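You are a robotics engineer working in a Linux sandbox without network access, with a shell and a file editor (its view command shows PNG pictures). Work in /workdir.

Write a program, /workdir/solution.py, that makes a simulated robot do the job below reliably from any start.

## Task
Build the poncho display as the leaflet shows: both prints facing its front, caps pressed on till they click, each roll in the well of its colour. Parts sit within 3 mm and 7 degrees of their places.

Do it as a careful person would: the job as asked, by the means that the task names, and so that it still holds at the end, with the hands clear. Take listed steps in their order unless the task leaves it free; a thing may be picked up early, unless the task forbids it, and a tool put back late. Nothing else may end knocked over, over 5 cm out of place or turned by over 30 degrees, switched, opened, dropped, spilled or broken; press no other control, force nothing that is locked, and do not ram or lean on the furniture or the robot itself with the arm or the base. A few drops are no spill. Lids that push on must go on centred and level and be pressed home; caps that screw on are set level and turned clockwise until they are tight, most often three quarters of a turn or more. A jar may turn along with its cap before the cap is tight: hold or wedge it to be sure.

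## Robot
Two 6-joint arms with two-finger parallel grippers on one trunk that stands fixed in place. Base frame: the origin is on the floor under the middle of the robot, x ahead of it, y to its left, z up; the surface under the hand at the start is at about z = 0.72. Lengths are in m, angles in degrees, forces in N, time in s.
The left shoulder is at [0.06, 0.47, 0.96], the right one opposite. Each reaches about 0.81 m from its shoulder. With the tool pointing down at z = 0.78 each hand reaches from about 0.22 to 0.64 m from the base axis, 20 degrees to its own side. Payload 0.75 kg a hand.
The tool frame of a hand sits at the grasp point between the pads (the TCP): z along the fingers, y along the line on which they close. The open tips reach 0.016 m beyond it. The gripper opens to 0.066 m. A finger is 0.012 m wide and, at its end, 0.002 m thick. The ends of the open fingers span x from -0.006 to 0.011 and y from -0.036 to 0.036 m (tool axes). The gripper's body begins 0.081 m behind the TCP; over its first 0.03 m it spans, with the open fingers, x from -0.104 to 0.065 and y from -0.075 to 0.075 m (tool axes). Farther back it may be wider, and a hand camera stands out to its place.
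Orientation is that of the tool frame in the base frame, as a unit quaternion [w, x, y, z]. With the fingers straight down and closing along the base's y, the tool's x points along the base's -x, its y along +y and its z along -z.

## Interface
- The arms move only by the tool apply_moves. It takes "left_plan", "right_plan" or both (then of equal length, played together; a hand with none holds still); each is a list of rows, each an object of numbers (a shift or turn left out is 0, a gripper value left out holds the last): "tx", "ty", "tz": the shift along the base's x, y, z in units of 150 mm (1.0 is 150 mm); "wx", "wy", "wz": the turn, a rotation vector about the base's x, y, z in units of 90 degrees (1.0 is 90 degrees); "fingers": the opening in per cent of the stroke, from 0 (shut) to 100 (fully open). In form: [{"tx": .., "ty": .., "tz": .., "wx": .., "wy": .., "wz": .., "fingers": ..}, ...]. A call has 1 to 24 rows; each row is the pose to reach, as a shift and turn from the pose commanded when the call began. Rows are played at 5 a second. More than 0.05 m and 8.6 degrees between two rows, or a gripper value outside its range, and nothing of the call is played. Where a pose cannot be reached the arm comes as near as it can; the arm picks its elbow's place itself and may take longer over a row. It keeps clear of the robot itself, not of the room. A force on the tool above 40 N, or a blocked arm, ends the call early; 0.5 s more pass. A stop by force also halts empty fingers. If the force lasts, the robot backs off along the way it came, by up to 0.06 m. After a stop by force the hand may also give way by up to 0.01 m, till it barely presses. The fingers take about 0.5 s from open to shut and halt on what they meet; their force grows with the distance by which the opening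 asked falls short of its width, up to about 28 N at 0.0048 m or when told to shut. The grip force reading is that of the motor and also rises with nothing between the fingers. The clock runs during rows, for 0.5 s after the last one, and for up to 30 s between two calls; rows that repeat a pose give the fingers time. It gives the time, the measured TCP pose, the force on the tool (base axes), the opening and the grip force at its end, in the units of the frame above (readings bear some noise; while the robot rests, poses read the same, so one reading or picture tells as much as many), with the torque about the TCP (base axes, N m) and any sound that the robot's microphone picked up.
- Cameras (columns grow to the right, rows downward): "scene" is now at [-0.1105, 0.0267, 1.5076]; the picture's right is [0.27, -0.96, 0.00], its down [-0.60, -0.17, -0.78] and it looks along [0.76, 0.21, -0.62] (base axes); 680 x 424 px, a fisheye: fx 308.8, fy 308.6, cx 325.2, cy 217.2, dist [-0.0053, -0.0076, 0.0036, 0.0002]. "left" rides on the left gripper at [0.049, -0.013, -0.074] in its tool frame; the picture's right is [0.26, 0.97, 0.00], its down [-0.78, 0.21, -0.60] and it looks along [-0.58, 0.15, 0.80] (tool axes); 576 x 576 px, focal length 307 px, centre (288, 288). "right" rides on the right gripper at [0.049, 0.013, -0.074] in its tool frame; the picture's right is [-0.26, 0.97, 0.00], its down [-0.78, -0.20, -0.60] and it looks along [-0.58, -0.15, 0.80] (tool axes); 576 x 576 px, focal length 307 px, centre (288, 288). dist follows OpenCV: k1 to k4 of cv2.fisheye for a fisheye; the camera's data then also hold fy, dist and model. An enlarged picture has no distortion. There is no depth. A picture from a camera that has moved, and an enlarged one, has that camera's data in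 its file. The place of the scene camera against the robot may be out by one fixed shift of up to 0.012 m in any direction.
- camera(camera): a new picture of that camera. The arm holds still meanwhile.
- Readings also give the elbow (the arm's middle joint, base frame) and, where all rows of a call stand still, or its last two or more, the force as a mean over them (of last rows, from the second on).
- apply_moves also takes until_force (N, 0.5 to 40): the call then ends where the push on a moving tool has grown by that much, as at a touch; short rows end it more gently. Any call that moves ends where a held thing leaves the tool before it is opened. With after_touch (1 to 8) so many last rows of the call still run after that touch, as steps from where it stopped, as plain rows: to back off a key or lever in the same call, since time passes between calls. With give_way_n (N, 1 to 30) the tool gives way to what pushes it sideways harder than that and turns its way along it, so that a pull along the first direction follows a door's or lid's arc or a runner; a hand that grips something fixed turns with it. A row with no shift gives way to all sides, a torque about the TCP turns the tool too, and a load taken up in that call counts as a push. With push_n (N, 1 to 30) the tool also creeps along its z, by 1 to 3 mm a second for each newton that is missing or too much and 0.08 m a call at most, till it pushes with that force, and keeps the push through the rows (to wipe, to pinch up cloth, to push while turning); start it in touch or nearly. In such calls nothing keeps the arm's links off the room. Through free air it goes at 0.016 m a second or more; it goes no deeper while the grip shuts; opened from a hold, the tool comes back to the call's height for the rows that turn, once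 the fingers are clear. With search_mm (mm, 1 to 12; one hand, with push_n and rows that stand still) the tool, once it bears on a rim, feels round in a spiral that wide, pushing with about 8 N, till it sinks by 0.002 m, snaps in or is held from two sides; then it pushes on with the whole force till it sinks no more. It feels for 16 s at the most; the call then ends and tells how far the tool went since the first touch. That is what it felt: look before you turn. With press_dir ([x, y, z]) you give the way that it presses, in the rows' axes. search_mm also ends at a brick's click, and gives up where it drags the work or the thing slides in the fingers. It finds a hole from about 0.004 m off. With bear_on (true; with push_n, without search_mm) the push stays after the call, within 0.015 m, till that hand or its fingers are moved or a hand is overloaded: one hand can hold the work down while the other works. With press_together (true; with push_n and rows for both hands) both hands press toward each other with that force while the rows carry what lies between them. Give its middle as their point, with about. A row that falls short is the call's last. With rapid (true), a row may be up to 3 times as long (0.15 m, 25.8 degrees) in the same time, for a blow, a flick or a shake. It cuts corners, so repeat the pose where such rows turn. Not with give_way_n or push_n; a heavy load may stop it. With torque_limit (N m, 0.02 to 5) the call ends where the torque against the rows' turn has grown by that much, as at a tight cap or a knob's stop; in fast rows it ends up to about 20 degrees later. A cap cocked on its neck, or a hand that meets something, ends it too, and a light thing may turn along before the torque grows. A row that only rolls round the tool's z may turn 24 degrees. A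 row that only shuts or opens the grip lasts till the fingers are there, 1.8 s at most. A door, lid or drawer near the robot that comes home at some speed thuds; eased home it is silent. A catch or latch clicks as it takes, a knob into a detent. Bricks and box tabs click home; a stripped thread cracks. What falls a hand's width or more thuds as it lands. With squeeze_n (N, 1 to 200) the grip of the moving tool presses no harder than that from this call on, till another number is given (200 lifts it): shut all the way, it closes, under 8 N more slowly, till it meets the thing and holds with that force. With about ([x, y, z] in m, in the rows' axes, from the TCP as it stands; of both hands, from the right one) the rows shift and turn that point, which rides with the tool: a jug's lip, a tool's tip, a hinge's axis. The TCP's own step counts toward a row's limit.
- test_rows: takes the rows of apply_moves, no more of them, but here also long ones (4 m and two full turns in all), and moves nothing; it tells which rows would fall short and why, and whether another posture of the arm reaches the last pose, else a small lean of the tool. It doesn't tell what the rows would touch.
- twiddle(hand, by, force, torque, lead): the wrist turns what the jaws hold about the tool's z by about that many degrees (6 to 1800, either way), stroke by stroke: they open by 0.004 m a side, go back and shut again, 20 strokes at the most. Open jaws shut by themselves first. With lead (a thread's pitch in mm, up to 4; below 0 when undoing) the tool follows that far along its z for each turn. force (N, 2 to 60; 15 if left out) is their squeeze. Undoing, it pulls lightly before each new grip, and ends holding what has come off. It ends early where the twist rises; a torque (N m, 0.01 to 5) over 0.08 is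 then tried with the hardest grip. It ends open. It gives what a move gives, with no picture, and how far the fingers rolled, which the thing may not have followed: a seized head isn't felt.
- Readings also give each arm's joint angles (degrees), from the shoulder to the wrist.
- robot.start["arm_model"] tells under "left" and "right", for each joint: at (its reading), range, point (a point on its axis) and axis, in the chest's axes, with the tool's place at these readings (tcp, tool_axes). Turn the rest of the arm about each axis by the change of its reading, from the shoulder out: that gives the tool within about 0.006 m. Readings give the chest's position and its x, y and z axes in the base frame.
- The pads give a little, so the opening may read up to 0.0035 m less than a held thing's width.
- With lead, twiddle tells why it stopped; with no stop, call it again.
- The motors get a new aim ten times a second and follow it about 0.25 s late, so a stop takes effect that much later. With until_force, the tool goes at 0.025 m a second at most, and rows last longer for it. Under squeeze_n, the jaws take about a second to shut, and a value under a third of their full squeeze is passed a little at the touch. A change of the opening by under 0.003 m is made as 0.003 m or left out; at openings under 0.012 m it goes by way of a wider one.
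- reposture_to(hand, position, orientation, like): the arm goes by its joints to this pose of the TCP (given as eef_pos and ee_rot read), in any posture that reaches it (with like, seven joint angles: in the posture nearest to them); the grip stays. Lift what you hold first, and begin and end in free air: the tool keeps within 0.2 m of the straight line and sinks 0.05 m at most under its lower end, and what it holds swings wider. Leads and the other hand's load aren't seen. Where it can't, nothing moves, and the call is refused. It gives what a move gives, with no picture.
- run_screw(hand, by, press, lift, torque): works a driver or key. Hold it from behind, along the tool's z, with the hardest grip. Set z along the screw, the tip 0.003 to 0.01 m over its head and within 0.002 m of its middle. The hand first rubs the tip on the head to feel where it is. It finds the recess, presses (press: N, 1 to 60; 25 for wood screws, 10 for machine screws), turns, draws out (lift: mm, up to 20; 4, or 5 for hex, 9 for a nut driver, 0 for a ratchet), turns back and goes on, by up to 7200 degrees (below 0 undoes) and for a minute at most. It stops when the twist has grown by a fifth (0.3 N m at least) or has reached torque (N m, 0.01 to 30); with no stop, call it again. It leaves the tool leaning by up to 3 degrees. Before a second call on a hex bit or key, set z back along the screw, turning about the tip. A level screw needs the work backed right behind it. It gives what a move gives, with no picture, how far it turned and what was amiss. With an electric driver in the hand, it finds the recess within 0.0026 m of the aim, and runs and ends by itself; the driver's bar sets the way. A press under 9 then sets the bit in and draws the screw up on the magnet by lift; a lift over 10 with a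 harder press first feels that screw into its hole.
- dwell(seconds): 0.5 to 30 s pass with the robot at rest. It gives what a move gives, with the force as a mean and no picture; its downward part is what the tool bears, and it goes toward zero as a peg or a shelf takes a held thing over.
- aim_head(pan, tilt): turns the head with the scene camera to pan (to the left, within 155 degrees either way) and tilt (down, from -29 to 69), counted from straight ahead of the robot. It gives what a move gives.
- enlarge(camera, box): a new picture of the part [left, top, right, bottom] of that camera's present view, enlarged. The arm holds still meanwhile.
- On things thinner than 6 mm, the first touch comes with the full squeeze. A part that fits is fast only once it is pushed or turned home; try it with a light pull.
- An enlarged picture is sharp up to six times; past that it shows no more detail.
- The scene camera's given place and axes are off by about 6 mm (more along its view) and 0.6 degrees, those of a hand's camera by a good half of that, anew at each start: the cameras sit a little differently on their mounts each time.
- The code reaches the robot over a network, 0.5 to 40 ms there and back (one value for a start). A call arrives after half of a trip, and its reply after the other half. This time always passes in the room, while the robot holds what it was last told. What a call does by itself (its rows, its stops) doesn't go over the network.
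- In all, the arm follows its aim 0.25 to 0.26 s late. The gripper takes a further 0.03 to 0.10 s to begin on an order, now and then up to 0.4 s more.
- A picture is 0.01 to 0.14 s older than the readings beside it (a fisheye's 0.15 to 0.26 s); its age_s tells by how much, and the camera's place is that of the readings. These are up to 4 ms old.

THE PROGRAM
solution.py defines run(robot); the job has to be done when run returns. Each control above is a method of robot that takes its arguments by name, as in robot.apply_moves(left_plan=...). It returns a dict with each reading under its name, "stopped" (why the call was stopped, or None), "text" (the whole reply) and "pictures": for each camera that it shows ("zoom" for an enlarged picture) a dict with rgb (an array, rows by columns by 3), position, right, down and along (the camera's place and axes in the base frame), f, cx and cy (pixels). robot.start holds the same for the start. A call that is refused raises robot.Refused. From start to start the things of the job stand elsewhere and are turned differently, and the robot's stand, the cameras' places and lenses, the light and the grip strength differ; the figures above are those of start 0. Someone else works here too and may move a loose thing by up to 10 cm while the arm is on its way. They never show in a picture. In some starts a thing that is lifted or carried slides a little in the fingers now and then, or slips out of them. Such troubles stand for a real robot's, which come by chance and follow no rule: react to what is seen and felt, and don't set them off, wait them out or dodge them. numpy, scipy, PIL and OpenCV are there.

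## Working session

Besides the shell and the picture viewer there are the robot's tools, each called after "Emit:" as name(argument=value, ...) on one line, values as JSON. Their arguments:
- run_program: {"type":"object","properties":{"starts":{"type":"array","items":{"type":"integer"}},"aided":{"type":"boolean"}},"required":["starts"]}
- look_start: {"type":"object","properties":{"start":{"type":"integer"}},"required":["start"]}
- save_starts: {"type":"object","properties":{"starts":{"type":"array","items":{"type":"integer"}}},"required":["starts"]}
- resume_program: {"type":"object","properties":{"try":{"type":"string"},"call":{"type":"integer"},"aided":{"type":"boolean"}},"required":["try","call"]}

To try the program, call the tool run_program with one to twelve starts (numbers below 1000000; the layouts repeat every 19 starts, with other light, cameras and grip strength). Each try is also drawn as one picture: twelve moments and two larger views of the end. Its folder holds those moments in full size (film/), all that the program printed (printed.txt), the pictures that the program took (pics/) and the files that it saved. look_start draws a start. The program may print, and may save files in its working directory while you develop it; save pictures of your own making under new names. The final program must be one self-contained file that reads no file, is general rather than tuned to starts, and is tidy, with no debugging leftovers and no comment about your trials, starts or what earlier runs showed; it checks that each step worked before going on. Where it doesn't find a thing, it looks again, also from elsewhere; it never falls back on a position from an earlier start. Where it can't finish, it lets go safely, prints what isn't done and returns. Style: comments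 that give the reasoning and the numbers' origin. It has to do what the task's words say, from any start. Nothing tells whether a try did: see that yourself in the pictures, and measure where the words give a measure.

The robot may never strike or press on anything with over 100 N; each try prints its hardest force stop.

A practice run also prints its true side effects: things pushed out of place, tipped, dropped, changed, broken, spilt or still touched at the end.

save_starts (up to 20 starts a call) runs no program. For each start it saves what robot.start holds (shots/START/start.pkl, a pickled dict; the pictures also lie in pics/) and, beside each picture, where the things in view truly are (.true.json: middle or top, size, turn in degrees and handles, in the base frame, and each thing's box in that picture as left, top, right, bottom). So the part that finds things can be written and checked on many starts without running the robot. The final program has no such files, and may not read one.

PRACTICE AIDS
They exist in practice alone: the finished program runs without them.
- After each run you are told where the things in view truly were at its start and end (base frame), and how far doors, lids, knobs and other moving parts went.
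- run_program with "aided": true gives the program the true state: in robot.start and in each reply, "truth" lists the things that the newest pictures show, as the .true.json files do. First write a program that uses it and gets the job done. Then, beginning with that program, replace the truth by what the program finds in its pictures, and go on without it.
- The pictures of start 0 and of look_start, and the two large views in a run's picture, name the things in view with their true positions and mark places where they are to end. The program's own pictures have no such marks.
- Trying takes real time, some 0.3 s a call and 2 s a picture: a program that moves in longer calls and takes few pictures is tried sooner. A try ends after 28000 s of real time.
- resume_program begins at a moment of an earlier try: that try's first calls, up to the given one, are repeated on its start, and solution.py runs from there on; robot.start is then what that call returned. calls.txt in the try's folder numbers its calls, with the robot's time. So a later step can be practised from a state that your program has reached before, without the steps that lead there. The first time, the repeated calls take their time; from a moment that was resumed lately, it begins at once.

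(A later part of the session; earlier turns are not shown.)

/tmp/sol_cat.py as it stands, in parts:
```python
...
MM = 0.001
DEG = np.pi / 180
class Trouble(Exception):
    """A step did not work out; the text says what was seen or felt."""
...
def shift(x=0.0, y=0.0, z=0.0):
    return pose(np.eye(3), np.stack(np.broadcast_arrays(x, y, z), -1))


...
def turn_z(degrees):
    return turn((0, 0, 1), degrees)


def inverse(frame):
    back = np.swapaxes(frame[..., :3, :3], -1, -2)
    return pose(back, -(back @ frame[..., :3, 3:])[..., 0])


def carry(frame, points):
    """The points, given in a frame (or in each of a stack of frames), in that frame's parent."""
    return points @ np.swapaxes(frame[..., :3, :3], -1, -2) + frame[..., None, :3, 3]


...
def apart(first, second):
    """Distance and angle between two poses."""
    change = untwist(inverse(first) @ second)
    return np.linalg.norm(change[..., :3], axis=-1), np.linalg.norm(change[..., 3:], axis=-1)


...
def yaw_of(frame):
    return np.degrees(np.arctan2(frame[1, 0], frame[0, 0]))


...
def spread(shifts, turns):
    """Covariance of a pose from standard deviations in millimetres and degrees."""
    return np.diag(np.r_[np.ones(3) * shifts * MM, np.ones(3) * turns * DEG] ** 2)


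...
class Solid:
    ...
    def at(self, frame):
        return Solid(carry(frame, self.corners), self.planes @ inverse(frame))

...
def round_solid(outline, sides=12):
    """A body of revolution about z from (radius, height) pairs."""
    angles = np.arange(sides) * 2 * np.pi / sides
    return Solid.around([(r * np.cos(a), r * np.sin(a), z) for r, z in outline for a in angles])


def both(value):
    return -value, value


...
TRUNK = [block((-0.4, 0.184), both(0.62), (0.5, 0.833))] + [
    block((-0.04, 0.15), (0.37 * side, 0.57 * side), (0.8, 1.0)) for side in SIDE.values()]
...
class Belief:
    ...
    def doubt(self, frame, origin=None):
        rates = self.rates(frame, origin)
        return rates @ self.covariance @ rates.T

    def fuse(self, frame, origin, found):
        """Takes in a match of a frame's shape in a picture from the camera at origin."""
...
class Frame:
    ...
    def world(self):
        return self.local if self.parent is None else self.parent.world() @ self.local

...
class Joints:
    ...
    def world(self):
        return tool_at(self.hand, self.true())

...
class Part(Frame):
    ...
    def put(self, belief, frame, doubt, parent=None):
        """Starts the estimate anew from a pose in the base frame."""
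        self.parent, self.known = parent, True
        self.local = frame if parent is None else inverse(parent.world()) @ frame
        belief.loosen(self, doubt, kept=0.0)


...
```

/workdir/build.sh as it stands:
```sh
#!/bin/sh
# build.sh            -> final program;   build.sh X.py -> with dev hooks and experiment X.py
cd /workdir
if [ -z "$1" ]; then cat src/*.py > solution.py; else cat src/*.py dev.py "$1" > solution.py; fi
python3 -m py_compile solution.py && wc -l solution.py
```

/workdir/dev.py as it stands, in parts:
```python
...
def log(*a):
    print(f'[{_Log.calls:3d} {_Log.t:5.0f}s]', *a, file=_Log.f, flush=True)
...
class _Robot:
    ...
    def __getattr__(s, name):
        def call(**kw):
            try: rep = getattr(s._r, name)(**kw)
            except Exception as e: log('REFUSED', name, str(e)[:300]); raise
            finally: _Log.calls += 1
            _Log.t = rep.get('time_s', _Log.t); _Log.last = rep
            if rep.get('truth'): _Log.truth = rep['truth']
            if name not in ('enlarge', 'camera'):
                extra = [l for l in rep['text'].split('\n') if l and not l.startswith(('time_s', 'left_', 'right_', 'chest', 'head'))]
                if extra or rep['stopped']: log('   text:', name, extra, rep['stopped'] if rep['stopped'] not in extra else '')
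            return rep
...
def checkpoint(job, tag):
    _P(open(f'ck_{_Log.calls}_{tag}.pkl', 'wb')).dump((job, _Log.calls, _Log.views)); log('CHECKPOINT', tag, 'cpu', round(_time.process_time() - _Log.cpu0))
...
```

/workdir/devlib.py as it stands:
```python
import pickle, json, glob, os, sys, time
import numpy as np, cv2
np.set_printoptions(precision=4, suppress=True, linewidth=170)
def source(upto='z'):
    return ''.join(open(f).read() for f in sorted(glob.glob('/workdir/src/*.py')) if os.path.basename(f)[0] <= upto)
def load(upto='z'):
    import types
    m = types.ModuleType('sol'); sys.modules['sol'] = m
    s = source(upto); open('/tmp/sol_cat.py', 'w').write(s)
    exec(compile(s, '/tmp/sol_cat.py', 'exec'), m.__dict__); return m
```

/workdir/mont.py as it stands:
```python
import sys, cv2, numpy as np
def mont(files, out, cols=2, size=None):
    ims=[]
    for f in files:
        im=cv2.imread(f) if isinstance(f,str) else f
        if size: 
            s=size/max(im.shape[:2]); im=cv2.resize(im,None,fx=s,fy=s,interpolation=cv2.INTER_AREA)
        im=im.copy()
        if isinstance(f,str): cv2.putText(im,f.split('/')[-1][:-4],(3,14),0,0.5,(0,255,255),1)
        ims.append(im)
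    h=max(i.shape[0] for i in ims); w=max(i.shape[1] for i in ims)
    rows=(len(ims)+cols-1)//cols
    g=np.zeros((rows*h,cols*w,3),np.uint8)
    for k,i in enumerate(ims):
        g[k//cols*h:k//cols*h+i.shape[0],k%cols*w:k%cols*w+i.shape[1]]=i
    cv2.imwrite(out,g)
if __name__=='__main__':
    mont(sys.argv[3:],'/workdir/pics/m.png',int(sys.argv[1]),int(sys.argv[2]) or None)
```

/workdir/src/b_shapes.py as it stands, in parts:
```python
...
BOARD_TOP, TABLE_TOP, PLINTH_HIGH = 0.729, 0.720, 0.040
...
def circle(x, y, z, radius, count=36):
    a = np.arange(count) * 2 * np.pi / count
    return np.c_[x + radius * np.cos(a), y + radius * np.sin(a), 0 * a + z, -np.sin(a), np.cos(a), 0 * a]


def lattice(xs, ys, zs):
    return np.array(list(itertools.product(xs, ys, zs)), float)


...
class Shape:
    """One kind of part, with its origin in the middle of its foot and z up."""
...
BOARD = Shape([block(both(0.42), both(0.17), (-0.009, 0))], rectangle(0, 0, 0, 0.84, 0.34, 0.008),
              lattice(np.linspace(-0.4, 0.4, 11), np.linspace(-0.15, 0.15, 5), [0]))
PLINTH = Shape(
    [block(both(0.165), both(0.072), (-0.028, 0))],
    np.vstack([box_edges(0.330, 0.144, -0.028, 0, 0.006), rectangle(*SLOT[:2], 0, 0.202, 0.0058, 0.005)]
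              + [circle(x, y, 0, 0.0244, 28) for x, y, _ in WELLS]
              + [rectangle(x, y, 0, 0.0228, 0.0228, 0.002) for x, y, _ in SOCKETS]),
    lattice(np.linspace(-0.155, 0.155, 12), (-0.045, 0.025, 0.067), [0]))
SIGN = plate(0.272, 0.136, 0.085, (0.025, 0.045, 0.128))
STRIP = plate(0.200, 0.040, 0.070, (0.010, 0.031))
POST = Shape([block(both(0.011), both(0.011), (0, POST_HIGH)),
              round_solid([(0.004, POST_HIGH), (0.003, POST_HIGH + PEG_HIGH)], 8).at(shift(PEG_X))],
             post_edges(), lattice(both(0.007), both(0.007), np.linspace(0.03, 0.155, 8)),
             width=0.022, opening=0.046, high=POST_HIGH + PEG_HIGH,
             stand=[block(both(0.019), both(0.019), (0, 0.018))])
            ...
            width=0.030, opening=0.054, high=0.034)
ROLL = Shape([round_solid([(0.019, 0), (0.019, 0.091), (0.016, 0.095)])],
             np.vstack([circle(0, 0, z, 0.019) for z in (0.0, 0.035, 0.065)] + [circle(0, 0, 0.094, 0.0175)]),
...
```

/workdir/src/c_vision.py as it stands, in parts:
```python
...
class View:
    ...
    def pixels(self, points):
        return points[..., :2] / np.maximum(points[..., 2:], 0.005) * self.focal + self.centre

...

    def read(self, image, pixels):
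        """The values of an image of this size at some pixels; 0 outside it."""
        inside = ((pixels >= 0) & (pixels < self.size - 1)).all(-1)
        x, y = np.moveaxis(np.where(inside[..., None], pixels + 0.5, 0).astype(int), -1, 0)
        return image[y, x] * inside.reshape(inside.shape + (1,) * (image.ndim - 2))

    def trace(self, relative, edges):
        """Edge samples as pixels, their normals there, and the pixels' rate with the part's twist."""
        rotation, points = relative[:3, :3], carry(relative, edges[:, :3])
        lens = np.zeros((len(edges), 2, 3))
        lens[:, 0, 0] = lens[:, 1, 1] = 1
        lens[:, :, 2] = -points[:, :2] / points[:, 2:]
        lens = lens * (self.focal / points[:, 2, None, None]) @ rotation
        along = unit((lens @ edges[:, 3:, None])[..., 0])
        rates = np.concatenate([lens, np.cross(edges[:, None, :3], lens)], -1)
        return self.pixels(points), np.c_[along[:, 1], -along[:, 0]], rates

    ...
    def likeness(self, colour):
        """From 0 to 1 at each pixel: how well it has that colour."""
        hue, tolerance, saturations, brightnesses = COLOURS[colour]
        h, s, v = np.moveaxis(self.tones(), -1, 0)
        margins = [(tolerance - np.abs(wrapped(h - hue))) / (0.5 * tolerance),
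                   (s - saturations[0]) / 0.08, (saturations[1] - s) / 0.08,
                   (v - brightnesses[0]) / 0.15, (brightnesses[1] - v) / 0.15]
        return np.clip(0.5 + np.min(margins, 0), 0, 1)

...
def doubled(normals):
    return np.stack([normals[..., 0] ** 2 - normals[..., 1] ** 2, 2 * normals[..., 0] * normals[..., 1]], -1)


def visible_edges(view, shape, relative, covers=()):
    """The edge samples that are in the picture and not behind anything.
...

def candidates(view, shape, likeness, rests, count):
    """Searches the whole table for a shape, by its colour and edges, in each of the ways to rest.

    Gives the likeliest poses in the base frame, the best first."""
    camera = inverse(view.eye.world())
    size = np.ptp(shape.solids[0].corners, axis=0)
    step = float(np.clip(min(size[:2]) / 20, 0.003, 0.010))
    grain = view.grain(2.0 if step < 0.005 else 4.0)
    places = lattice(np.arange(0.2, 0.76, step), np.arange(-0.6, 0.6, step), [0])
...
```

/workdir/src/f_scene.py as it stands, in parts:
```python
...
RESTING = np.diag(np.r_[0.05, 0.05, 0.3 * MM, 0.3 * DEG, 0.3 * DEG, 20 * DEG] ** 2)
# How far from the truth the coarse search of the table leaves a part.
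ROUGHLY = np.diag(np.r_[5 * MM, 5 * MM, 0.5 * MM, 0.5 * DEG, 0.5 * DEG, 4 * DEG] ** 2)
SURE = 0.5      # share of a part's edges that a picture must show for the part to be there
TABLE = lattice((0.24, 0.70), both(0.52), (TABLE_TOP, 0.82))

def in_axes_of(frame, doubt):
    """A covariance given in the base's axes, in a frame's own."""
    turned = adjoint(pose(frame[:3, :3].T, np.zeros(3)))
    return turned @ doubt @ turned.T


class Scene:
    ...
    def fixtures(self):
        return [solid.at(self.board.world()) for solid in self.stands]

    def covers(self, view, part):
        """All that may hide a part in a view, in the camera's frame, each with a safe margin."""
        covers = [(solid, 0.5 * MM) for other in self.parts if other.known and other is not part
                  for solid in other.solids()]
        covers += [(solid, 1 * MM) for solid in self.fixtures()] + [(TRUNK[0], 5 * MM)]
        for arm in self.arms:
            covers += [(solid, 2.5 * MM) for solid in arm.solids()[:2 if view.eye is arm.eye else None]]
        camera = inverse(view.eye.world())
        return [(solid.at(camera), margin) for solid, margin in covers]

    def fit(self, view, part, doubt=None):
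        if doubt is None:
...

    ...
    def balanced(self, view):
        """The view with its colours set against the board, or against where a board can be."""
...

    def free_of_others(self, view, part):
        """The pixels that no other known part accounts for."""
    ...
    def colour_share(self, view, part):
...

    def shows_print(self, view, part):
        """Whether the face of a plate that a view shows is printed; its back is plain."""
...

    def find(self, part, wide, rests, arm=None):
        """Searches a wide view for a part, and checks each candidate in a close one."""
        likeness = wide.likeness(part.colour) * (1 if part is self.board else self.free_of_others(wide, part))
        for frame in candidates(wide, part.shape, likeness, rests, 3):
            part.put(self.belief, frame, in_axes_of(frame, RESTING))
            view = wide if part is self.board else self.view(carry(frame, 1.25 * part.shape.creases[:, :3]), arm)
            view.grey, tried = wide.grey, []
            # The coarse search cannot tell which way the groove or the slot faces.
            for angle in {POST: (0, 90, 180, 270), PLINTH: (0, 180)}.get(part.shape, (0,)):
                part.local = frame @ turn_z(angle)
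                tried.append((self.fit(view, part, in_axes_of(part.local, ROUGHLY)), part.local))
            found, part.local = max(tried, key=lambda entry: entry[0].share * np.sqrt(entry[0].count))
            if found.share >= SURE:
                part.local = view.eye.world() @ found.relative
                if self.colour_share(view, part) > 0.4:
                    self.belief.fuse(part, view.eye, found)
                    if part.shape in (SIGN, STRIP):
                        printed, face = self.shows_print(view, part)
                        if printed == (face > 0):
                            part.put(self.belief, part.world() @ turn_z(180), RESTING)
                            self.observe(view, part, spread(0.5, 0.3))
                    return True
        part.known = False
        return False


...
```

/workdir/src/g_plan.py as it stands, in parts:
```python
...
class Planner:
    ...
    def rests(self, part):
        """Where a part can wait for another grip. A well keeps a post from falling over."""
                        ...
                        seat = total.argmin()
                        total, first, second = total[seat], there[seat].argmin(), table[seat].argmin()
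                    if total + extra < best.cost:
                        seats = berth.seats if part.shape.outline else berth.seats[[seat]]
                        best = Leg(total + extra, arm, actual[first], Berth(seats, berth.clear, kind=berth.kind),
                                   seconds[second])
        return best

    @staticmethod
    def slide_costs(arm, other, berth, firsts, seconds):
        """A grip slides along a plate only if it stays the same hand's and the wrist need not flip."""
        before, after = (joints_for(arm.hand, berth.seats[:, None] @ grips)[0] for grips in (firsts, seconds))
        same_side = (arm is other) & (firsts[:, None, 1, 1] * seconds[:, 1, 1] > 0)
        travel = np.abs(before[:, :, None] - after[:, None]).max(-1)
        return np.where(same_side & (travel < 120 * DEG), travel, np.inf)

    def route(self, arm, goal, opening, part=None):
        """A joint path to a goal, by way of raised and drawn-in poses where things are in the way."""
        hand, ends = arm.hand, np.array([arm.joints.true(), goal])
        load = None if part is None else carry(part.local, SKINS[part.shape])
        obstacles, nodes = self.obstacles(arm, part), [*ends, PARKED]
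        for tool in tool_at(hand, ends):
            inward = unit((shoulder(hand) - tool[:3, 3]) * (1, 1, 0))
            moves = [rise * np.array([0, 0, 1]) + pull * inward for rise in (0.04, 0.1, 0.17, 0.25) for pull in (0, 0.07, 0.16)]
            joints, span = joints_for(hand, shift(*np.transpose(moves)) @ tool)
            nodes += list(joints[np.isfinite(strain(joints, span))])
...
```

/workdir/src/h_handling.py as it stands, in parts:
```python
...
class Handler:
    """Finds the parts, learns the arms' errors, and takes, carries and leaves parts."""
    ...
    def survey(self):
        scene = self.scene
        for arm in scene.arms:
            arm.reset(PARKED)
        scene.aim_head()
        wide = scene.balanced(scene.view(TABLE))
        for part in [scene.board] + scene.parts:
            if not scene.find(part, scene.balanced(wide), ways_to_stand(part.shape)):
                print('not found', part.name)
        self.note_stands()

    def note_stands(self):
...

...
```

View /workdir/pics/m.png

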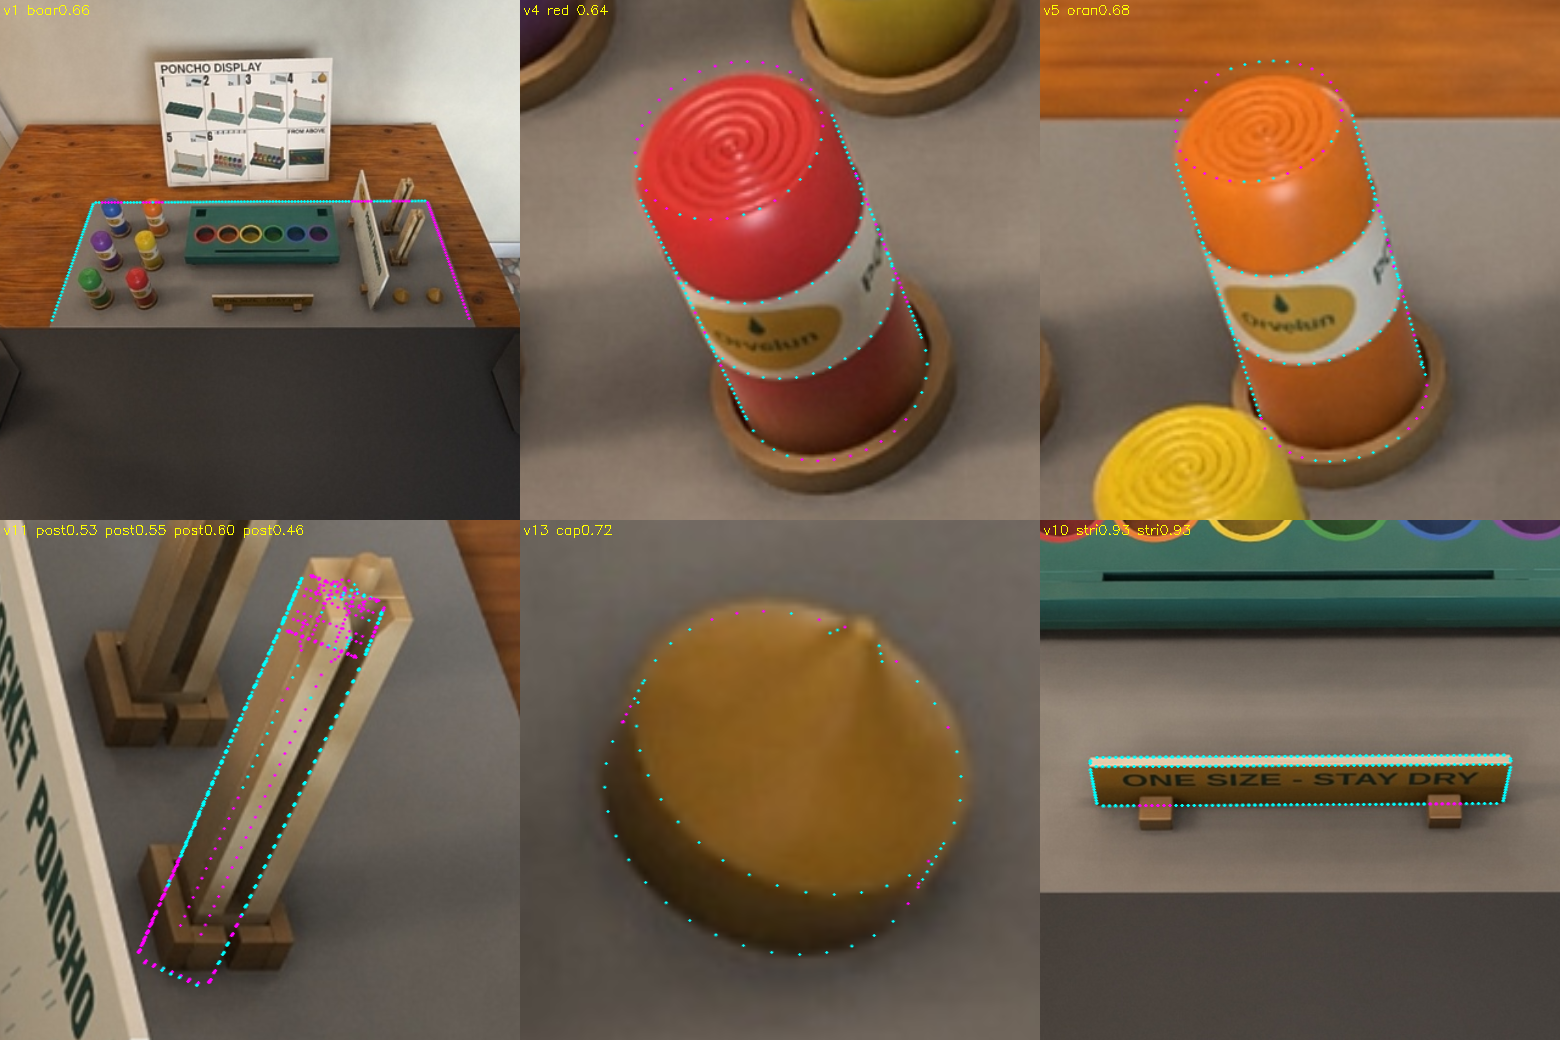

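```bash
cd /workdir; python3 - <<'E'
import re
p='src/b_shapes.py'; s=open(p).read()
a=s.index("ROLL = Shape(")
s=s[:a]+'''# A roll's top is rounded off; the label's two borders are its only sharp edges.
ROLL_OUTLINE = [(0.019, 0)] + [(0.0145 + 0.0045 * np.cos(a), 0.0905 + 0.0045 * np.sin(a))
                               for a in np.radians(np.arange(0, 91, 9))]
ROLL = Shape([round_solid(ROLL_OUTLINE[:2] + ROLL_OUTLINE[-1:])],
             np.vstack([circle(0, 0, z, 0.019) for z in (0.040, 0.068)]),
             np.vstack([circle(0, 0, z, 0.012, 8)[:, :3] for z in (0.018, 0.085, 0.092)]),
             outline=ROLL_OUTLINE, width=0.038, opening=0.058, high=0.095,
             stand=[round_solid([(0.026, 0), (0.026, 0.010)])])
'''
open(p,'w').write(s)

p='src/c_vision.py'; s=open(p).read()
a=s.index("    def read(self"); b=s.index("    def trace(self")
s=s[:a]+'''    @staticmethod
    def read(image, pixels):
        """The values of an image at a list or a table of pixels; 0 outside it."""
        shape = pixels.shape[:-1] + image.shape[2:]
        if not pixels.size:
            return np.zeros(shape)
        return cv2.remap(image, pixels.reshape(len(pixels), -1, 2).astype(np.float32), None,
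                         cv2.INTER_LINEAR).reshape(shape)

'''+s[b:]
s=s.replace("return np.clip(0.5 + np.min(margins, 0), 0, 1)","return np.clip(0.5 + np.min(margins, 0), 0, 1).astype(np.float32)")
a=s.index("def candidates(")
s=s[:a]+'''def candidates(view, shape, likeness, rests, allowed):
    """Searches a view for a shape, by its colour and edges, in each of the ways it may rest.

    allowed(points) tells where in the base frame its middle may be. Gives poses, the best first."""
    eye = view.eye.world()
    camera, stride = inverse(eye), 3
    rows, columns = np.nonzero(cv2.dilate(likeness, np.ones((7, 7)))[::stride, ::stride] > 0.5)
    rays = np.c_[(np.c_[columns, rows] * stride - view.centre) / view.focal, np.ones(len(rows))] @ eye[:3, :3].T
    rays, found = rays[rays[:, 2] < -0.2], []
    for rest in rests:
        middle = carry(rest, shape.coloured).mean(0)
        places = eye[:3, 3] + rays * (middle[2] - eye[2, 3]) / rays[:, 2:]
        places = places[allowed(places)] - middle
        places = places[::len(places) // 4000 + 1]
        moves = (places @ camera[:3, :3].T).astype(np.float32)[:, None]
        probes = carry(camera @ rest, shape.coloured[::len(shape.coloured) // 20 + 1]).astype(np.float32)
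        colour = view.read(likeness, view.pixels(moves + probes)).mean(1)
        # Within a tile of 12 cm the shape shows much the same edges.
        tiles = np.where(colour > 0.4, np.floor(places[:, :2] / 0.12 + 50) @ (100, 1), 0)
        for tile in np.unique(tiles[tiles > 0]):
            chosen = np.flatnonzero(tiles == tile)
            chosen = chosen[np.argsort(-colour[chosen])[:400]]
            relative = camera @ shift(*places[chosen[0]]) @ rest
            edges = visible_edges(view, shape, relative)
            if len(edges) >= 12:
                edges = edges[::len(edges) // 120 + 1]
                points = moves[chosen] - moves[chosen[0]] + carry(relative, edges[:, :3]).astype(np.float32)
                grain = view.read(view.grain(2.0), view.pixels(points))
                score = (grain * doubled(view.trace(relative, edges)[1])).sum(-1).mean(1) + 0.4 * colour[chosen]
                found += [(score[k], shift(*places[chosen[k]]) @ rest) for k in np.argsort(-score)[:40:4]]
    return [frame for _, frame in sorted(found, key=lambda entry: -entry[0])[:400]]


def distinct(frames, points, gap, count):
    """The first few poses that put some points of a shape at least a gap apart."""
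    kept = []
    for frame in frames:
        if all(np.linalg.norm(carry(frame, points) - carry(other, points), axis=1).mean() > gap for other in kept):
            kept.append(frame)
            if len(kept) == count:
                break
    return kept
'''
open(p,'w').write(s)

p='src/f_scene.py'; s=open(p).read()
s=s.replace('''# How far from the truth the coarse search of the table leaves a part.
ROUGHLY = np.diag(np.r_[5 * MM, 5 * MM, 0.5 * MM, 0.5 * DEG, 0.5 * DEG, 4 * DEG] ** 2)
''','''# How far from the truth a search leaves a part; it tells nothing about height and tilt.
ROUGHLY = spread((3, 3, 1000), (90, 90, 4))
''')
s=s.replace('''        covers += [(solid, 1 * MM) for solid in self.fixtures()] + [(TRUNK[0], 5 * MM)]
''','''        # A stand that is not known yet may hide the foot of the part in it.
        own = [solid.at(part.world()) for solid in part.shape.stand if not self.stands]
        covers += [(solid, 1 * MM) for solid in self.fixtures() + own] + [(TRUNK[0], 5 * MM)]
''')
a=s.index("    def find(self"); 
s=s[:a]+'''    def try_pose(self, view, part, frame):
        """How well a part fits a view near a pose that a search gave."""
        part.put(self.belief, frame, in_axes_of(frame, RESTING))
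        doubts = self.belief.doubt(part, view.eye), in_axes_of(frame, ROUGHLY)
        return self.fit(view, part, np.linalg.inv(sum(np.linalg.inv(doubt) for doubt in doubts)))

    def find(self, part, wide, rests, allowed, arm=None):
        """Searches a wide view for a part, and checks each candidate in a close one."""
        shape, middle = part.shape, part.shape.coloured.mean(0, keepdims=True)
        likeness = wide.likeness(part.colour) * self.free_of_others(wide, part)
        for rough in distinct(candidates(wide, shape, likeness, rests, allowed), middle, 0.02, 3):
            corners = carry(rough, np.vstack([solid.corners for solid in shape.solids]))
            view = self.view((corners[:, None] + lattice(*[both(0.012)] * 3)).reshape(-1, 3), arm)
            view.grey = wide.grey
            frames = candidates(view, shape, view.likeness(part.colour) * self.free_of_others(view, part), rests,
                                lambda points: np.linalg.norm(points - carry(rough, middle), axis=1) < 0.03)
            tried = [self.try_pose(view, part, frame) for frame in distinct(frames, shape.coloured, 0.004, 4)]
            found = max(tried, key=lambda each: each.share * each.count ** 0.2, default=None)
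            if found and found.share >= FOUND:
                frame = view.eye.world() @ found.relative
                part.put(self.belief, frame, RESTING)
                if self.colour_share(view, part) > 0.4:
                    if shape in (SIGN, STRIP):
                        printed, face = self.shows_print(view, part)
                        frame = frame @ turn_z(180 * (printed == (face > 0)))
                    self.belief.fuse(part, view.eye, self.try_pose(view, part, settled(frame, rests)))
                    return True
        part.known = False
        return False


def settled(frame, rests):
    """A pose brought to the height and tilt of the way to rest that is most like it."""
    rest = rests[np.argmax(rests[:, 2, :3] @ frame[2, :3] - 10 * np.abs(rests[:, 2, 3] - frame[2, 3]))]
    return shift(*frame[:2, 3]) @ turn_z(yaw_of(frame @ inverse(rest))) @ shift(*-rest[:2, 3]) @ rest


def ways_to_stand(shape):
    """The poses over the base's origin in which a shape stands upright, finely enough to find it."""
    angles = {BOARD: np.arange(70, 111, 1.5), PLINTH: np.arange(0, 360, 3), SIGN: np.arange(0, 180, 2),
              STRIP: np.arange(0, 180, 3), POST: np.arange(0, 360, 15)}.get(shape, np.zeros(1))
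    return shift(z=BOARD_TOP + PLINTH_HIGH * (shape is PLINTH)) @ turn_z(angles)
'''
s=s.replace('''SURE = 0.5      # share of a part's edges that a picture must show for the part to be there
''','''# The share of a part's edges that a picture must show, where it is expected and where it isn't.
SURE, FOUND = 0.5, 0.62
''')
open(p,'w').write(s)

p='src/h_handling.py'; s=open(p).read()
a=s.index("        wide = scene.balanced(scene.view(TABLE))"); b=s.index("        self.note_stands()\n")
s=s[:a]+'''        if not scene.find(scene.board, scene.balanced(scene.view(TABLE)), ways_to_stand(BOARD),
                          lambda points: np.hypot(points[:, 0] - 0.45, points[:, 1]) < 0.25):
            raise Trouble('the board is not in view')
        wide = scene.balanced(scene.view(scene.board.corners()))
        for part in scene.parts:
            if not scene.find(part, wide, ways_to_stand(part.shape), scene.over_board):
                print('not found', part.name)
'''+s[b:]
open(p,'w').write(s)
p='src/f_scene.py'; s=open(p).read()
s=s.replace('''    def covers(self, view, part):''','''    def over_board(self, points, beyond=0.0):
        return (np.abs(carry(inverse(self.board.world()), points)[:, :2]) < np.add((0.42, 0.17), beyond)).all(1)

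    def covers(self, view, part):''')
open(p,'w').write(s)
p='dev.py'; s=open(p).read()
s=s.replace("not l.startswith(('time_s', 'left_', 'right_', 'chest', 'head'))","not l.startswith(('time_s', 'left_', 'right_', 'chest', 'head', 'left joints allow', 'right joints allow'))")
open(p,'w').write(s)
E
cat > x1.py <<'E'
def run(robot):
    robot = _Robot(robot)
    try:
        h = Handler(robot); sc = h.scene
        h.survey(); checkpoint(h, 'survey')
        for p in [sc.board] + sc.parts: log(p.name, p.known, (p.world()[:3, 3] * 1e3).round(1), round(yaw_of(p.world()), 1))
    except Exception:
        log(_tb.format_exc()); print(_tb.format_exc()[-600:])
E
./build.sh x1.py
```

```text
1536 solution.py
```

Emit:
run_program(starts=[18,5,7])

```text
start 18: the program ran to its end; ended at 30 s after 20 calls; force stops 0; side effects: none; picture: runs/011_start18/film.png
truly, at the start (base frame, m): display plinth middle [0.599, -0.077, 0.749], turned -94.0 degrees; display sign middle [0.493, -0.33, 0.797], turned -180.0 degrees; shelf strip middle [0.373, -0.11, 0.749], turned -90.0 degrees; grooved post middle [0.568, -0.41, 0.812], turned -180.0 degrees; grooved post middle [0.483, -0.41, 0.812], turned -180.0 degrees; red poncho roll middle [0.388, 0.13, 0.776], turned -90.0 degrees; orange poncho roll middle [0.568, 0.13, 0.776], turned -90.0 degrees; yellow poncho roll middle [0.478, 0.13, 0.776], turned -90.0 degrees; green poncho roll middle [0.388, 0.22, 0.776], turned -90.0 degrees; blue poncho roll middle [0.568, 0.22, 0.776], turned -90.0 degrees; purple poncho roll middle [0.478, 0.22, 0.776], turned -90.0 degrees; drop cap middle [0.388, -0.395, 0.746], turned 90.0 degrees; drop cap middle [0.386, -0.454, 0.746], turned 89.0 degrees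; grey parts board middle [0.488, -0.11, 0.733], turned -90.0 degrees
truly, at the end (base frame, m): display plinth middle [0.599, -0.077, 0.749], turned -94.0 degrees; display sign middle [0.493, -0.33, 0.797], turned -180.0 degrees; shelf strip middle [0.373, -0.11, 0.749], turned -90.0 degrees; grooved post middle [0.568, -0.41, 0.812], turned -180.0 degrees; grooved post middle [0.483, -0.41, 0.812], turned -180.0 degrees; red poncho roll middle [0.388, 0.13, 0.776], turned -90.0 degrees; orange poncho roll middle [0.568, 0.13, 0.776], turned -90.0 degrees; yellow poncho roll middle [0.478, 0.13, 0.776], turned -90.0 degrees; green poncho roll middle [0.388, 0.22, 0.776], turned -90.0 degrees; blue poncho roll middle [0.568, 0.22, 0.776], turned -90.0 degrees; purple poncho roll middle [0.478, 0.22, 0.776], turned -90.0 degrees; drop cap middle [0.388, -0.395, 0.746], turned 90.0 degrees; drop cap middle [0.386, -0.454, 0.746], turned 89.0 degrees

start 5: the program ran to its end; ended at 8 s after 8 calls; force stops 0; side effects: none; picture: runs/011_start5/film.png
truly, at the start (base frame, m): display plinth middle [0.439, -0.01, 0.749], turned -90.0 degrees; display sign middle [0.395, -0.23, 0.797], turned -180.0 degrees; shelf strip middle [0.274, -0.011, 0.749], turned -90.0 degrees; grooved post middle [0.471, -0.31, 0.812], turned -180.0 degrees; grooved post middle [0.386, -0.31, 0.812], turned -180.0 degrees; red poncho roll middle [0.287, 0.229, 0.776], turned -90.0 degrees; orange poncho roll middle [0.467, 0.23, 0.776], turned -90.0 degrees; yellow poncho roll middle [0.377, 0.23, 0.776], turned -90.0 degrees; green poncho roll middle [0.287, 0.319, 0.776], turned -90.0 degrees; blue poncho roll middle [0.467, 0.32, 0.776], turned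 -90.0 degrees; purple poncho roll middle [0.377, 0.32, 0.776], turned -90.0 degrees; drop cap middle [0.29, -0.296, 0.746], turned 90.0 degrees; drop cap middle [0.291, -0.366, 0.746], turned 90.0 degrees; grey parts board middle [0.389, -0.01, 0.733], turned -90.0 degrees
truly, at the end (base frame, m): display plinth middle [0.439, -0.01, 0.749], turned -90.0 degrees; display sign middle [0.395, -0.23, 0.797], turned -180.0 degrees; shelf strip middle [0.274, -0.011, 0.749], turned -90.0 degrees; grooved post middle [0.471, -0.31, 0.812], turned -180.0 degrees; grooved post middle [0.386, -0.31, 0.812], turned -180.0 degrees; red poncho roll middle [0.287, 0.229, 0.776], turned -90.0 degrees; orange poncho roll middle [0.467, 0.23, 0.776], turned -90.0 degrees; yellow poncho roll middle [0.377, 0.23, 0.776], turned -90.0 degrees; green poncho roll middle [0.287, 0.319, 0.776], turned -90.0 degrees; blue poncho roll middle [0.467, 0.32, 0.776], turned -90.0 degrees; purple poncho roll middle [0.377, 0.32, 0.776], turned -90.0 degrees; drop cap middle [0.29, -0.296, 0.746], turned 90.0 degrees; drop cap middle [0.291, -0.366, 0.746], turned 90.0 degrees
Traceback (most recent call last):
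  File "solution.py", line 1533, in run
    h.survey(); checkpoint(h, 'survey')
    ~~~~~~~~^^
  File "solution.py", line 1389, in survey
    raise Trouble('the board is not in view')
<run_path>.Trouble: the board is not in view

start 7: the program ran to its end; ended at 30 s after 20 calls; force stops 0; side effects: none; picture: runs/011_start7/film.png
truly, at the start (base frame, m): display plinth middle [0.486, 0.116, 0.749], turned -60.0 degrees; display sign middle [0.444, -0.127, 0.797], turned 180.0 degrees; shelf strip middle [0.325, 0.093, 0.749], turned -90.0 degrees; grooved post middle [0.519, -0.208, 0.812], turned 180.0 degrees; grooved post middle [0.434, -0.207, 0.812], turned 180.0 degrees; red poncho roll middle [0.341, 0.333, 0.776], turned -90.0 degrees; orange poncho roll middle [0.521, 0.332, 0.776], turned -90.0 degrees; yellow poncho roll middle [0.431, 0.333, 0.776], turned -90.0 degrees; green poncho roll middle [0.341, 0.423, 0.776], turned -90.0 degrees; blue poncho roll middle [0.521, 0.422, 0.776], turned -90.0 degrees; purple poncho roll middle [0.431, 0.423, 0.776], turned -90.0 degrees; drop cap middle [0.347, -0.164, 0.746], turned 73.0 degrees; drop cap middle [0.338, -0.262, 0.746], turned 90.0 degrees; grey parts board middle [0.44, 0.093, 0.733], turned -90.0 degrees; poncho display leaflet middle [0.792, 0.174, 0.853], turned -96.0 degrees
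truly, at the end (base frame, m): display plinth middle [0.486, 0.116, 0.749], turned -60.0 degrees; display sign middle [0.444, -0.127, 0.797], turned 180.0 degrees; shelf strip middle [0.325, 0.093, 0.749], turned -90.0 degrees; grooved post middle [0.519, -0.208, 0.812], turned 180.0 degrees; grooved post middle [0.434, -0.207, 0.812], turned 180.0 degrees; red poncho roll middle [0.341, 0.333, 0.776], turned -90.0 degrees; orange poncho roll middle [0.521, 0.332, 0.776], turned -90.0 degrees; yellow poncho roll middle [0.431, 0.333, 0.776], turned -90.0 degrees; green poncho roll middle [0.341, 0.423, 0.776], turned -90.0 degrees; blue poncho roll middle [0.521, 0.422, 0.776], turned -90.0 degrees; purple poncho roll middle [0.431, 0.423, 0.776], turned -90.0 degrees; drop cap middle [0.347, -0.164, 0.746], turned 73.0 degrees; drop cap middle [0.338, -0.262, 0.746], turned 90.0 degrees
```

```bash
cd /workdir; cat runs/011_start5/dev.txt | head -8; cat runs/011_start18/dev.txt | cut -c1-120; tail -15 runs/011_start7/dev.txt;  python3 rep.py 011_start5 3 520 1n 2 3  011_start18:2 6c 7c
```

```text
[  6     4s]    fit v2 s board n=180 share=0.64 d=[-8.6  0.6  2.1  0.3  0.3  5. ] 0.2s
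[  6     4s]    fit v2 s board n=224 share=0.27 d=[ 1.7 -3.9  5.5  0.7 -0.2  0.7] 0.2s
[  6     4s]    fit v2 s board n=175 share=0.50 d=[ 2.6 -3.2 21.  -0.7 -1.6 -5.2] 0.2s
[  6     4s]    fit v2 s board n=177 share=0.62 d=[-3.3 -1.5 12.8 -0.7  1.  -1.8] 0.2s
[  7     4s]    fit v3 s board n=227 share=0.28 d=[-0.3 -5.5 12.3 -0.8  0.3  2.8] 0.3s
[  7     4s]    fit v3 s board n=179 share=0.60 d=[-5.2 -5.   6.  -0.3  0.5  3.4] 0.2s
[  7     4s]    fit v3 s board n=219 share=0.25 d=[-1.1  0.8  8.9 -0.5 -0.9  0.4] 0.2s
[  7     4s]    fit v3 s board n=224 share=0.31 d=[-2.8 -5.2 19.4 -0.6 -0.5  3.3] 0.2s
[  6     4s]    fit v2 s board n=294 share=0.77 d=[ 1.4 -2.5 -0.5  0.2  0.1  0.1] 0.3s
[  6     4s]    fit v2 s board n=294 share=0.77 d=[ 7.  -2.4 -0.4  0.2  0.   0.1] 0.1s
[  6     4s]    fit v2 s board n=294 share=0.77 d=[ 1.4 -2.5 -0.5  0.2  0.1  1.6] 0.2s
[  6     4s]    fit v2 s board n=294 share=0.77 d=[ 0.8 -9.9 -0.4  0.2  0.1  0.1] 0.2s
[  6     4s]    fit v2 s board n=294 share=0.77 d=[ 0.1 -0.1 -0.6  0.1  0.1 -0. ] 0.2s
[  8     4s]    fit v4 s plinth n=559 share=0.96 d=[ 0.6  0.8  0.3 -0.1  0.  -1.3] 0.3s
[  8     4s]    fit v4 s plinth n=559 share=0.96 d=[ 1.4  0.9  0.3 -0.1 -0.   1.7] 0.3s
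[  8     4s]    fit v4 s plinth n=559 share=0.96 d=[-2.7  0.5  0.3 -0.1  0.   1.7] 0.3s
[  8     4s]    fit v4 s plinth n=559 share=0.96 d=[-5.5  0.5  0.3 -0.1  0.  -1.3] 0.3s
[  8     4s]    fit v4 s plinth n=559 share=0.96 d=[ 0.   0.   0.3 -0.1  0.   0. ] 0.3s
[  9     4s]    fit v5 s sign n=386 share=0.93 d=[ 2.4 -0.2 -0.1 -0.2  0.2 -0.5] 0.3s
[  9     4s]    fit v5 s sign n=386 share=0.93 d=[-2.5 -1.8 -0.1  0.2 -0.2  1.5] 0.2s
[  9     4s]    fit v5 s sign n=386 share=0.93 d=[-7.2  0.  -0.8 -0.2  0.1 -0.4] 0.2s
[  9     4s]    fit v5 s sign n=387 share=0.92 d=[12.  -0.4  0.6 -0.2  0.3 -0.5] 0.2s
[  9     4s]    fit v5 s sign n=386 share=0.93 d=[-0.1  0.  -0.2  0.2 -0.2  0. ] 0.2s
[ 10     4s]    fit v6 s red roll n=138 share=0.77 d=[-1.4 -0.3 -0.   0.   0.   0. ] 0.2s
[ 10     4s]    fit v6 s red roll n=138 share=0.77 d=[5.4 1.8 0.4 0.  0.1 0. ] 0.1s
[ 10     4s]    fit v6 s red roll n=138 share=0.77 d=[-4.9 -2.1 -0.2  0.   0.   0. ] 0.1s
[ 10     4s]    fit v6 s red roll n=138 share=0.76 d=[12.2  2.4  0.8  0.   0.2 -0. ] 0.1s
[ 10     4s]    fit v6 s red roll n=138 share=0.77 d=[-0.3 -0.1  0.   0.   0.1  0. ] 0.1s
[ 11     4s]    fit v7 s orange roll n=142 share=0.72 d=[-1.1  0.3 -0.   0.   0.   0. ] 0.2s
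[ 11     4s]    fit v7 s orange roll n=142 share=0.45 d=[-15.6  -2.8  -0.2   0.1  -0.1  -0.6] 0.1s
[ 11     4s]    fit v7 s orange roll n=142 share=0.45 d=[-11.1  -2.4   0.    0.1  -0.1  -0.5] 0.1s
[ 11     4s]    fit v7 s orange roll n=142 share=0.72 d=[ 5.5  0.8  0.3  0.   0.1 -0. ] 0.0s
[ 11     4s]    fit v7 s orange roll n=142 share=0.72 d=[-0.1 -0.   0.   0.   0.  -0. ] 0.1s
[ 12     4s]    fit v8 s yellow roll n=142 share=0.84 d=[-0.6  0.6 -0.1  0.  -0.  -0. ] 0.1s
[ 12     4s]    fit v8 s yellow roll n=142 share=0.84 d=[-4.6 -1.3 -0.2  0.  -0.1 -0. ] 0.0s
[ 12     4s]    fit v8 s yellow roll n=142 share=0.84 d=[12.9  3.2  0.5 -0.   0.1  0. ] 0.1s
[ 12     4s]    fit v8 s yellow roll n=142 share=0.84 d=[ 9.1  1.4  0.3 -0.   0.1  0. ] 0.1s
[ 12     4s]    fit v8 s yellow roll n=142 share=0.84 d=[-0.2 -0.  -0.   0.  -0.  -0. ] 0.1s
[ 13     4s]    fit v9 s green roll n=136 share=0.71 d=[-0.6 -0.   0.   0.   0.1  0. ] 0.2s
[ 13     4s]    fit v9 s green roll n=136 share=0.71 d=[4.9 2.4 0.3 0.  0.1 0. ] 0.1s
[ 13     4s]    fit v9 s green roll n=136 share=0.71 d=[10.3  4.7  0.6  0.   0.2  0. ] 0.2s
[ 13     4s]    fit v9 s green roll n=136 share=0.71 d=[-6.  -3.9 -0.3  0.1 -0.   0. ] 0.1s
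[ 13     4s]    fit v9 s green roll n=136 share=0.71 d=[0.2 0.1 0.1 0.  0.1 0. ] 0.1s
[ 14     4s]    fit v10 s blue roll n=142 share=0.73 d=[-0.9 -0.6 -0.2  0.2 -0.1  0. ] 0.1s
[ 14     4s]    fit v10 s blue roll n=142 share=0.73 d=[ 5.8  2.   0.2  0.2 -0.  -0. ] 0.1s
[ 14     4s]    fit v10 s blue roll n=142 share=0.73 d=[-7.8 -1.5 -0.6  0.1 -0.1 -0. ] 0.1s
[ 14     4s]    fit v10 s blue roll n=142 share=0.72 d=[12.5  4.6  0.6  0.2  0.  -0. ] 0.1s
[ 14     4s]    fit v10 s blue roll n=142 share=0.72 d=[-0.  -0.  -0.2  0.1 -0.1 -0. ] 0.0s
[ 15     4s]    fit v11 s purple roll n=142 share=0.74 d=[ 1.3  0.8  0.   0.1 -0.   0. ] 0.2s
[ 15     4s]    fit v11 s purple roll n=142 share=0.73 d=[11.3  3.9  0.4  0.1  0.1  0. ] 0.1s
[ 15     4s]    fit v11 s purple roll n=142 share=0.73 d=[7.3 1.7 0.3 0.1 0.  0. ] 0.1s
[ 15     4s]    fit v11 s purple roll n=142 share=0.72 d=[-0.7 -2.7 -0.1  0.1 -0.   0. ] 0.1s
[ 15     4s]    fit v11 s purple roll n=142 share=0.73 d=[ 0.1  0.  -0.   0.1 -0.   0. ] 0.0s
[ 16     4s]    fit v12 s strip n=228 share=0.96 d=[-0.  -0.7 -0.2 -0.1  0.  -0.4] 0.3s
[ 16     4s]    fit v12 s strip n=228 share=0.95 d=[-7.5 -0.6 -0.1 -0.1 -0.  -0.4] 0.3s
[ 16     4s]    fit v12 s strip n=228 share=0.94 d=[10.5 -0.7 -0.2 -0.1  0.  -0.4] 0.3s
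[ 16     4s]    fit v12 s strip n=228 share=0.69 d=[ 0.1 -0.7 -0.1 -0.2 -0.  -0.4] 0.3s
[ 16     4s]    fit v12 s strip n=228 share=0.96 d=[ 0.   0.  -0.2  0.1 -0.  -0. ] 0.2s
[ 17     4s]    fit v13 s post n=201 share=0.92 d=[-0.4  0.6 -0.1  0.1 -0.1 -0.8] 0.2s
[ 17     4s]    fit v13 s post n=212 share=0.87 d=[11.8 -6.2 -0.9  0.3  0.2 -0.7] 0.1s
[ 17     4s]    fit v13 s post n=205 share=0.43 d=[ 0.   1.7  0.4  0.  -0.2 -6. ] 0.1s
[ 17     4s]    fit v13 s post n=141 share=0.58 d=[ 0.3 -0.6  0.3 -0.1  0.  -6.1] 0.1s
[ 17     4s]    fit v13 s post n=201 share=0.92 d=[-0.1  0.  -0.1  0.1 -0.  -0. ] 0.1s
[ 18     4s]    fit v14 s post n=202 share=0.92 d=[-1.   0.4 -0.1  0.1 -0.1 -1. ] 0.2s
[ 18     4s]    fit v14 s post n=202 share=0.93 d=[ 5.6 -3.1 -0.5  0.2  0.1 -0.9] 0.1s
[ 18     4s]    fit v14 s post n=140 share=0.75 d=[-5.3 -7.6 -0.6  0.2 -0.3 -0.9] 0.1s
[ 18     4s]    fit v14 s post n=138 share=0.78 d=[-1.2  0.1 -0.2 -0.1  0.  -0.9] 0.1s
[ 18     4s]    fit v14 s post n=202 share=0.93 d=[ 0.7 -0.5 -0.2  0.1 -0.  -0.1] 0.1s
[ 19     4s]    fit v15 s cap n=90 share=0.79 d=[ 0.6  0.   0.6 -0.   0.   0. ] 0.2s
[ 19     4s]    fit v15 s cap n=90 share=0.78 d=[-4.  -0.5  0.4 -0.   0.   0. ] 0.1s
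[ 19     4s]    fit v15 s cap n=90 share=0.80 d=[ 2.8 -4.5  0.8 -0.1  0.1  0. ] 0.1s
[ 19     4s]    fit v15 s cap n=90 share=0.79 d=[-3.8  5.3  0.2 -0.1  0.   0. ] 0.1s
[ 19     4s]    fit v15 s cap n=90 share=0.80 d=[ 0.2 -0.2  0.6 -0.1  0.1  0. ] 0.1s
[ 20     4s]    fit v16 s cap n=88 share=0.79 d=[-0.7 -0.5  0.4 -0.   0.1  0. ] 0.2s
[ 20     4s]    fit v16 s cap n=88 share=0.79 d=[ 3.7 -1.7  0.6 -0.   0.1  0. ] 0.1s
[ 20     4s]    fit v16 s cap n=88 share=0.78 d=[-5.   0.7  0.2 -0.   0.   0. ] 0.1s
[ 20     4s]    fit v16 s cap n=88 share=0.79 d=[ 5.7 -5.9  0.8 -0.   0.1  0. ] 0.0s
[ 20     4s]    fit v16 s cap n=88 share=0.79 d=[ 0.1 -0.1  0.4 -0.   0.1  0. ] 0.0s
[ 20     4s] CHECKPOINT survey cpu 26
[ 20     4s] board True [ 489.6 -114.9  729. ] 89.5
[ 20     4s] plinth True [601.3 -82.6 769.1] -94.4
[ 20     4s] sign True [ 493.8 -335.3  728.9] 179.5
[ 20     4s] red roll True [391.6 126.1 729. ] 0.3
[ 20     4s] orange roll True [571.7 124.7 729. ] 0.1
[ 20     4s] yellow roll True [481.7 125.4 729. ] -0.1
[ 20     4s] green roll True [392.7 216.5 729. ] 0.4
[ 20     4s] blue roll True [572.4 215.  729. ] -0.1
[ 20     4s] purple roll True [482.5 215.7 729. ] 0.7
[ 20     4s] strip True [ 375.1 -113.9  728.9] -90.4
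[ 20     4s] post True [ 568.1 -415.6  729. ] 179.2
[ 20     4s] post True [ 482.9 -415.2  729. ] 179.0
[ 20     4s] cap True [ 385.2 -458.3  729.1] 0.5
[ 20     4s] cap True [ 387.6 -399.2  729.1] 0.2
[ 20     4s] CHECKPOINT survey cpu 27
[ 20     4s] board True [428.8 101.2 729. ] 89.7
[ 20     4s] plinth True [475.6 124.2 769.1] -60.3
[ 20     4s] sign True [ 433.9 -119.1  729. ] 179.8
[ 20     4s] red roll True [330.2 342.1 729. ] 0.4
[ 20     4s] orange roll True [510.3 341.5 729. ] 0.2
[ 20     4s] yellow roll True [420.  341.6 729. ] 0.5
[ 20     4s] green roll True [330.5 432.3 729. ] -0.1
[ 20     4s] blue roll True [510.7 431.5 729. ] -1.3
[ 20     4s] purple roll True [420.6 431.9 729. ] -0.1
[ 20     4s] strip True [314.4 101.6 729. ] -90.2
[ 20     4s] post True [ 423.3 -199.   729. ] 179.3
[ 20     4s] post True [ 508.1 -199.4  729. ] 179.4
[ 20     4s] cap True [ 327.4 -253.5  729.1] 0.1
[ 20     4s] cap True [ 336.  -155.5  729.1] 0.6
```

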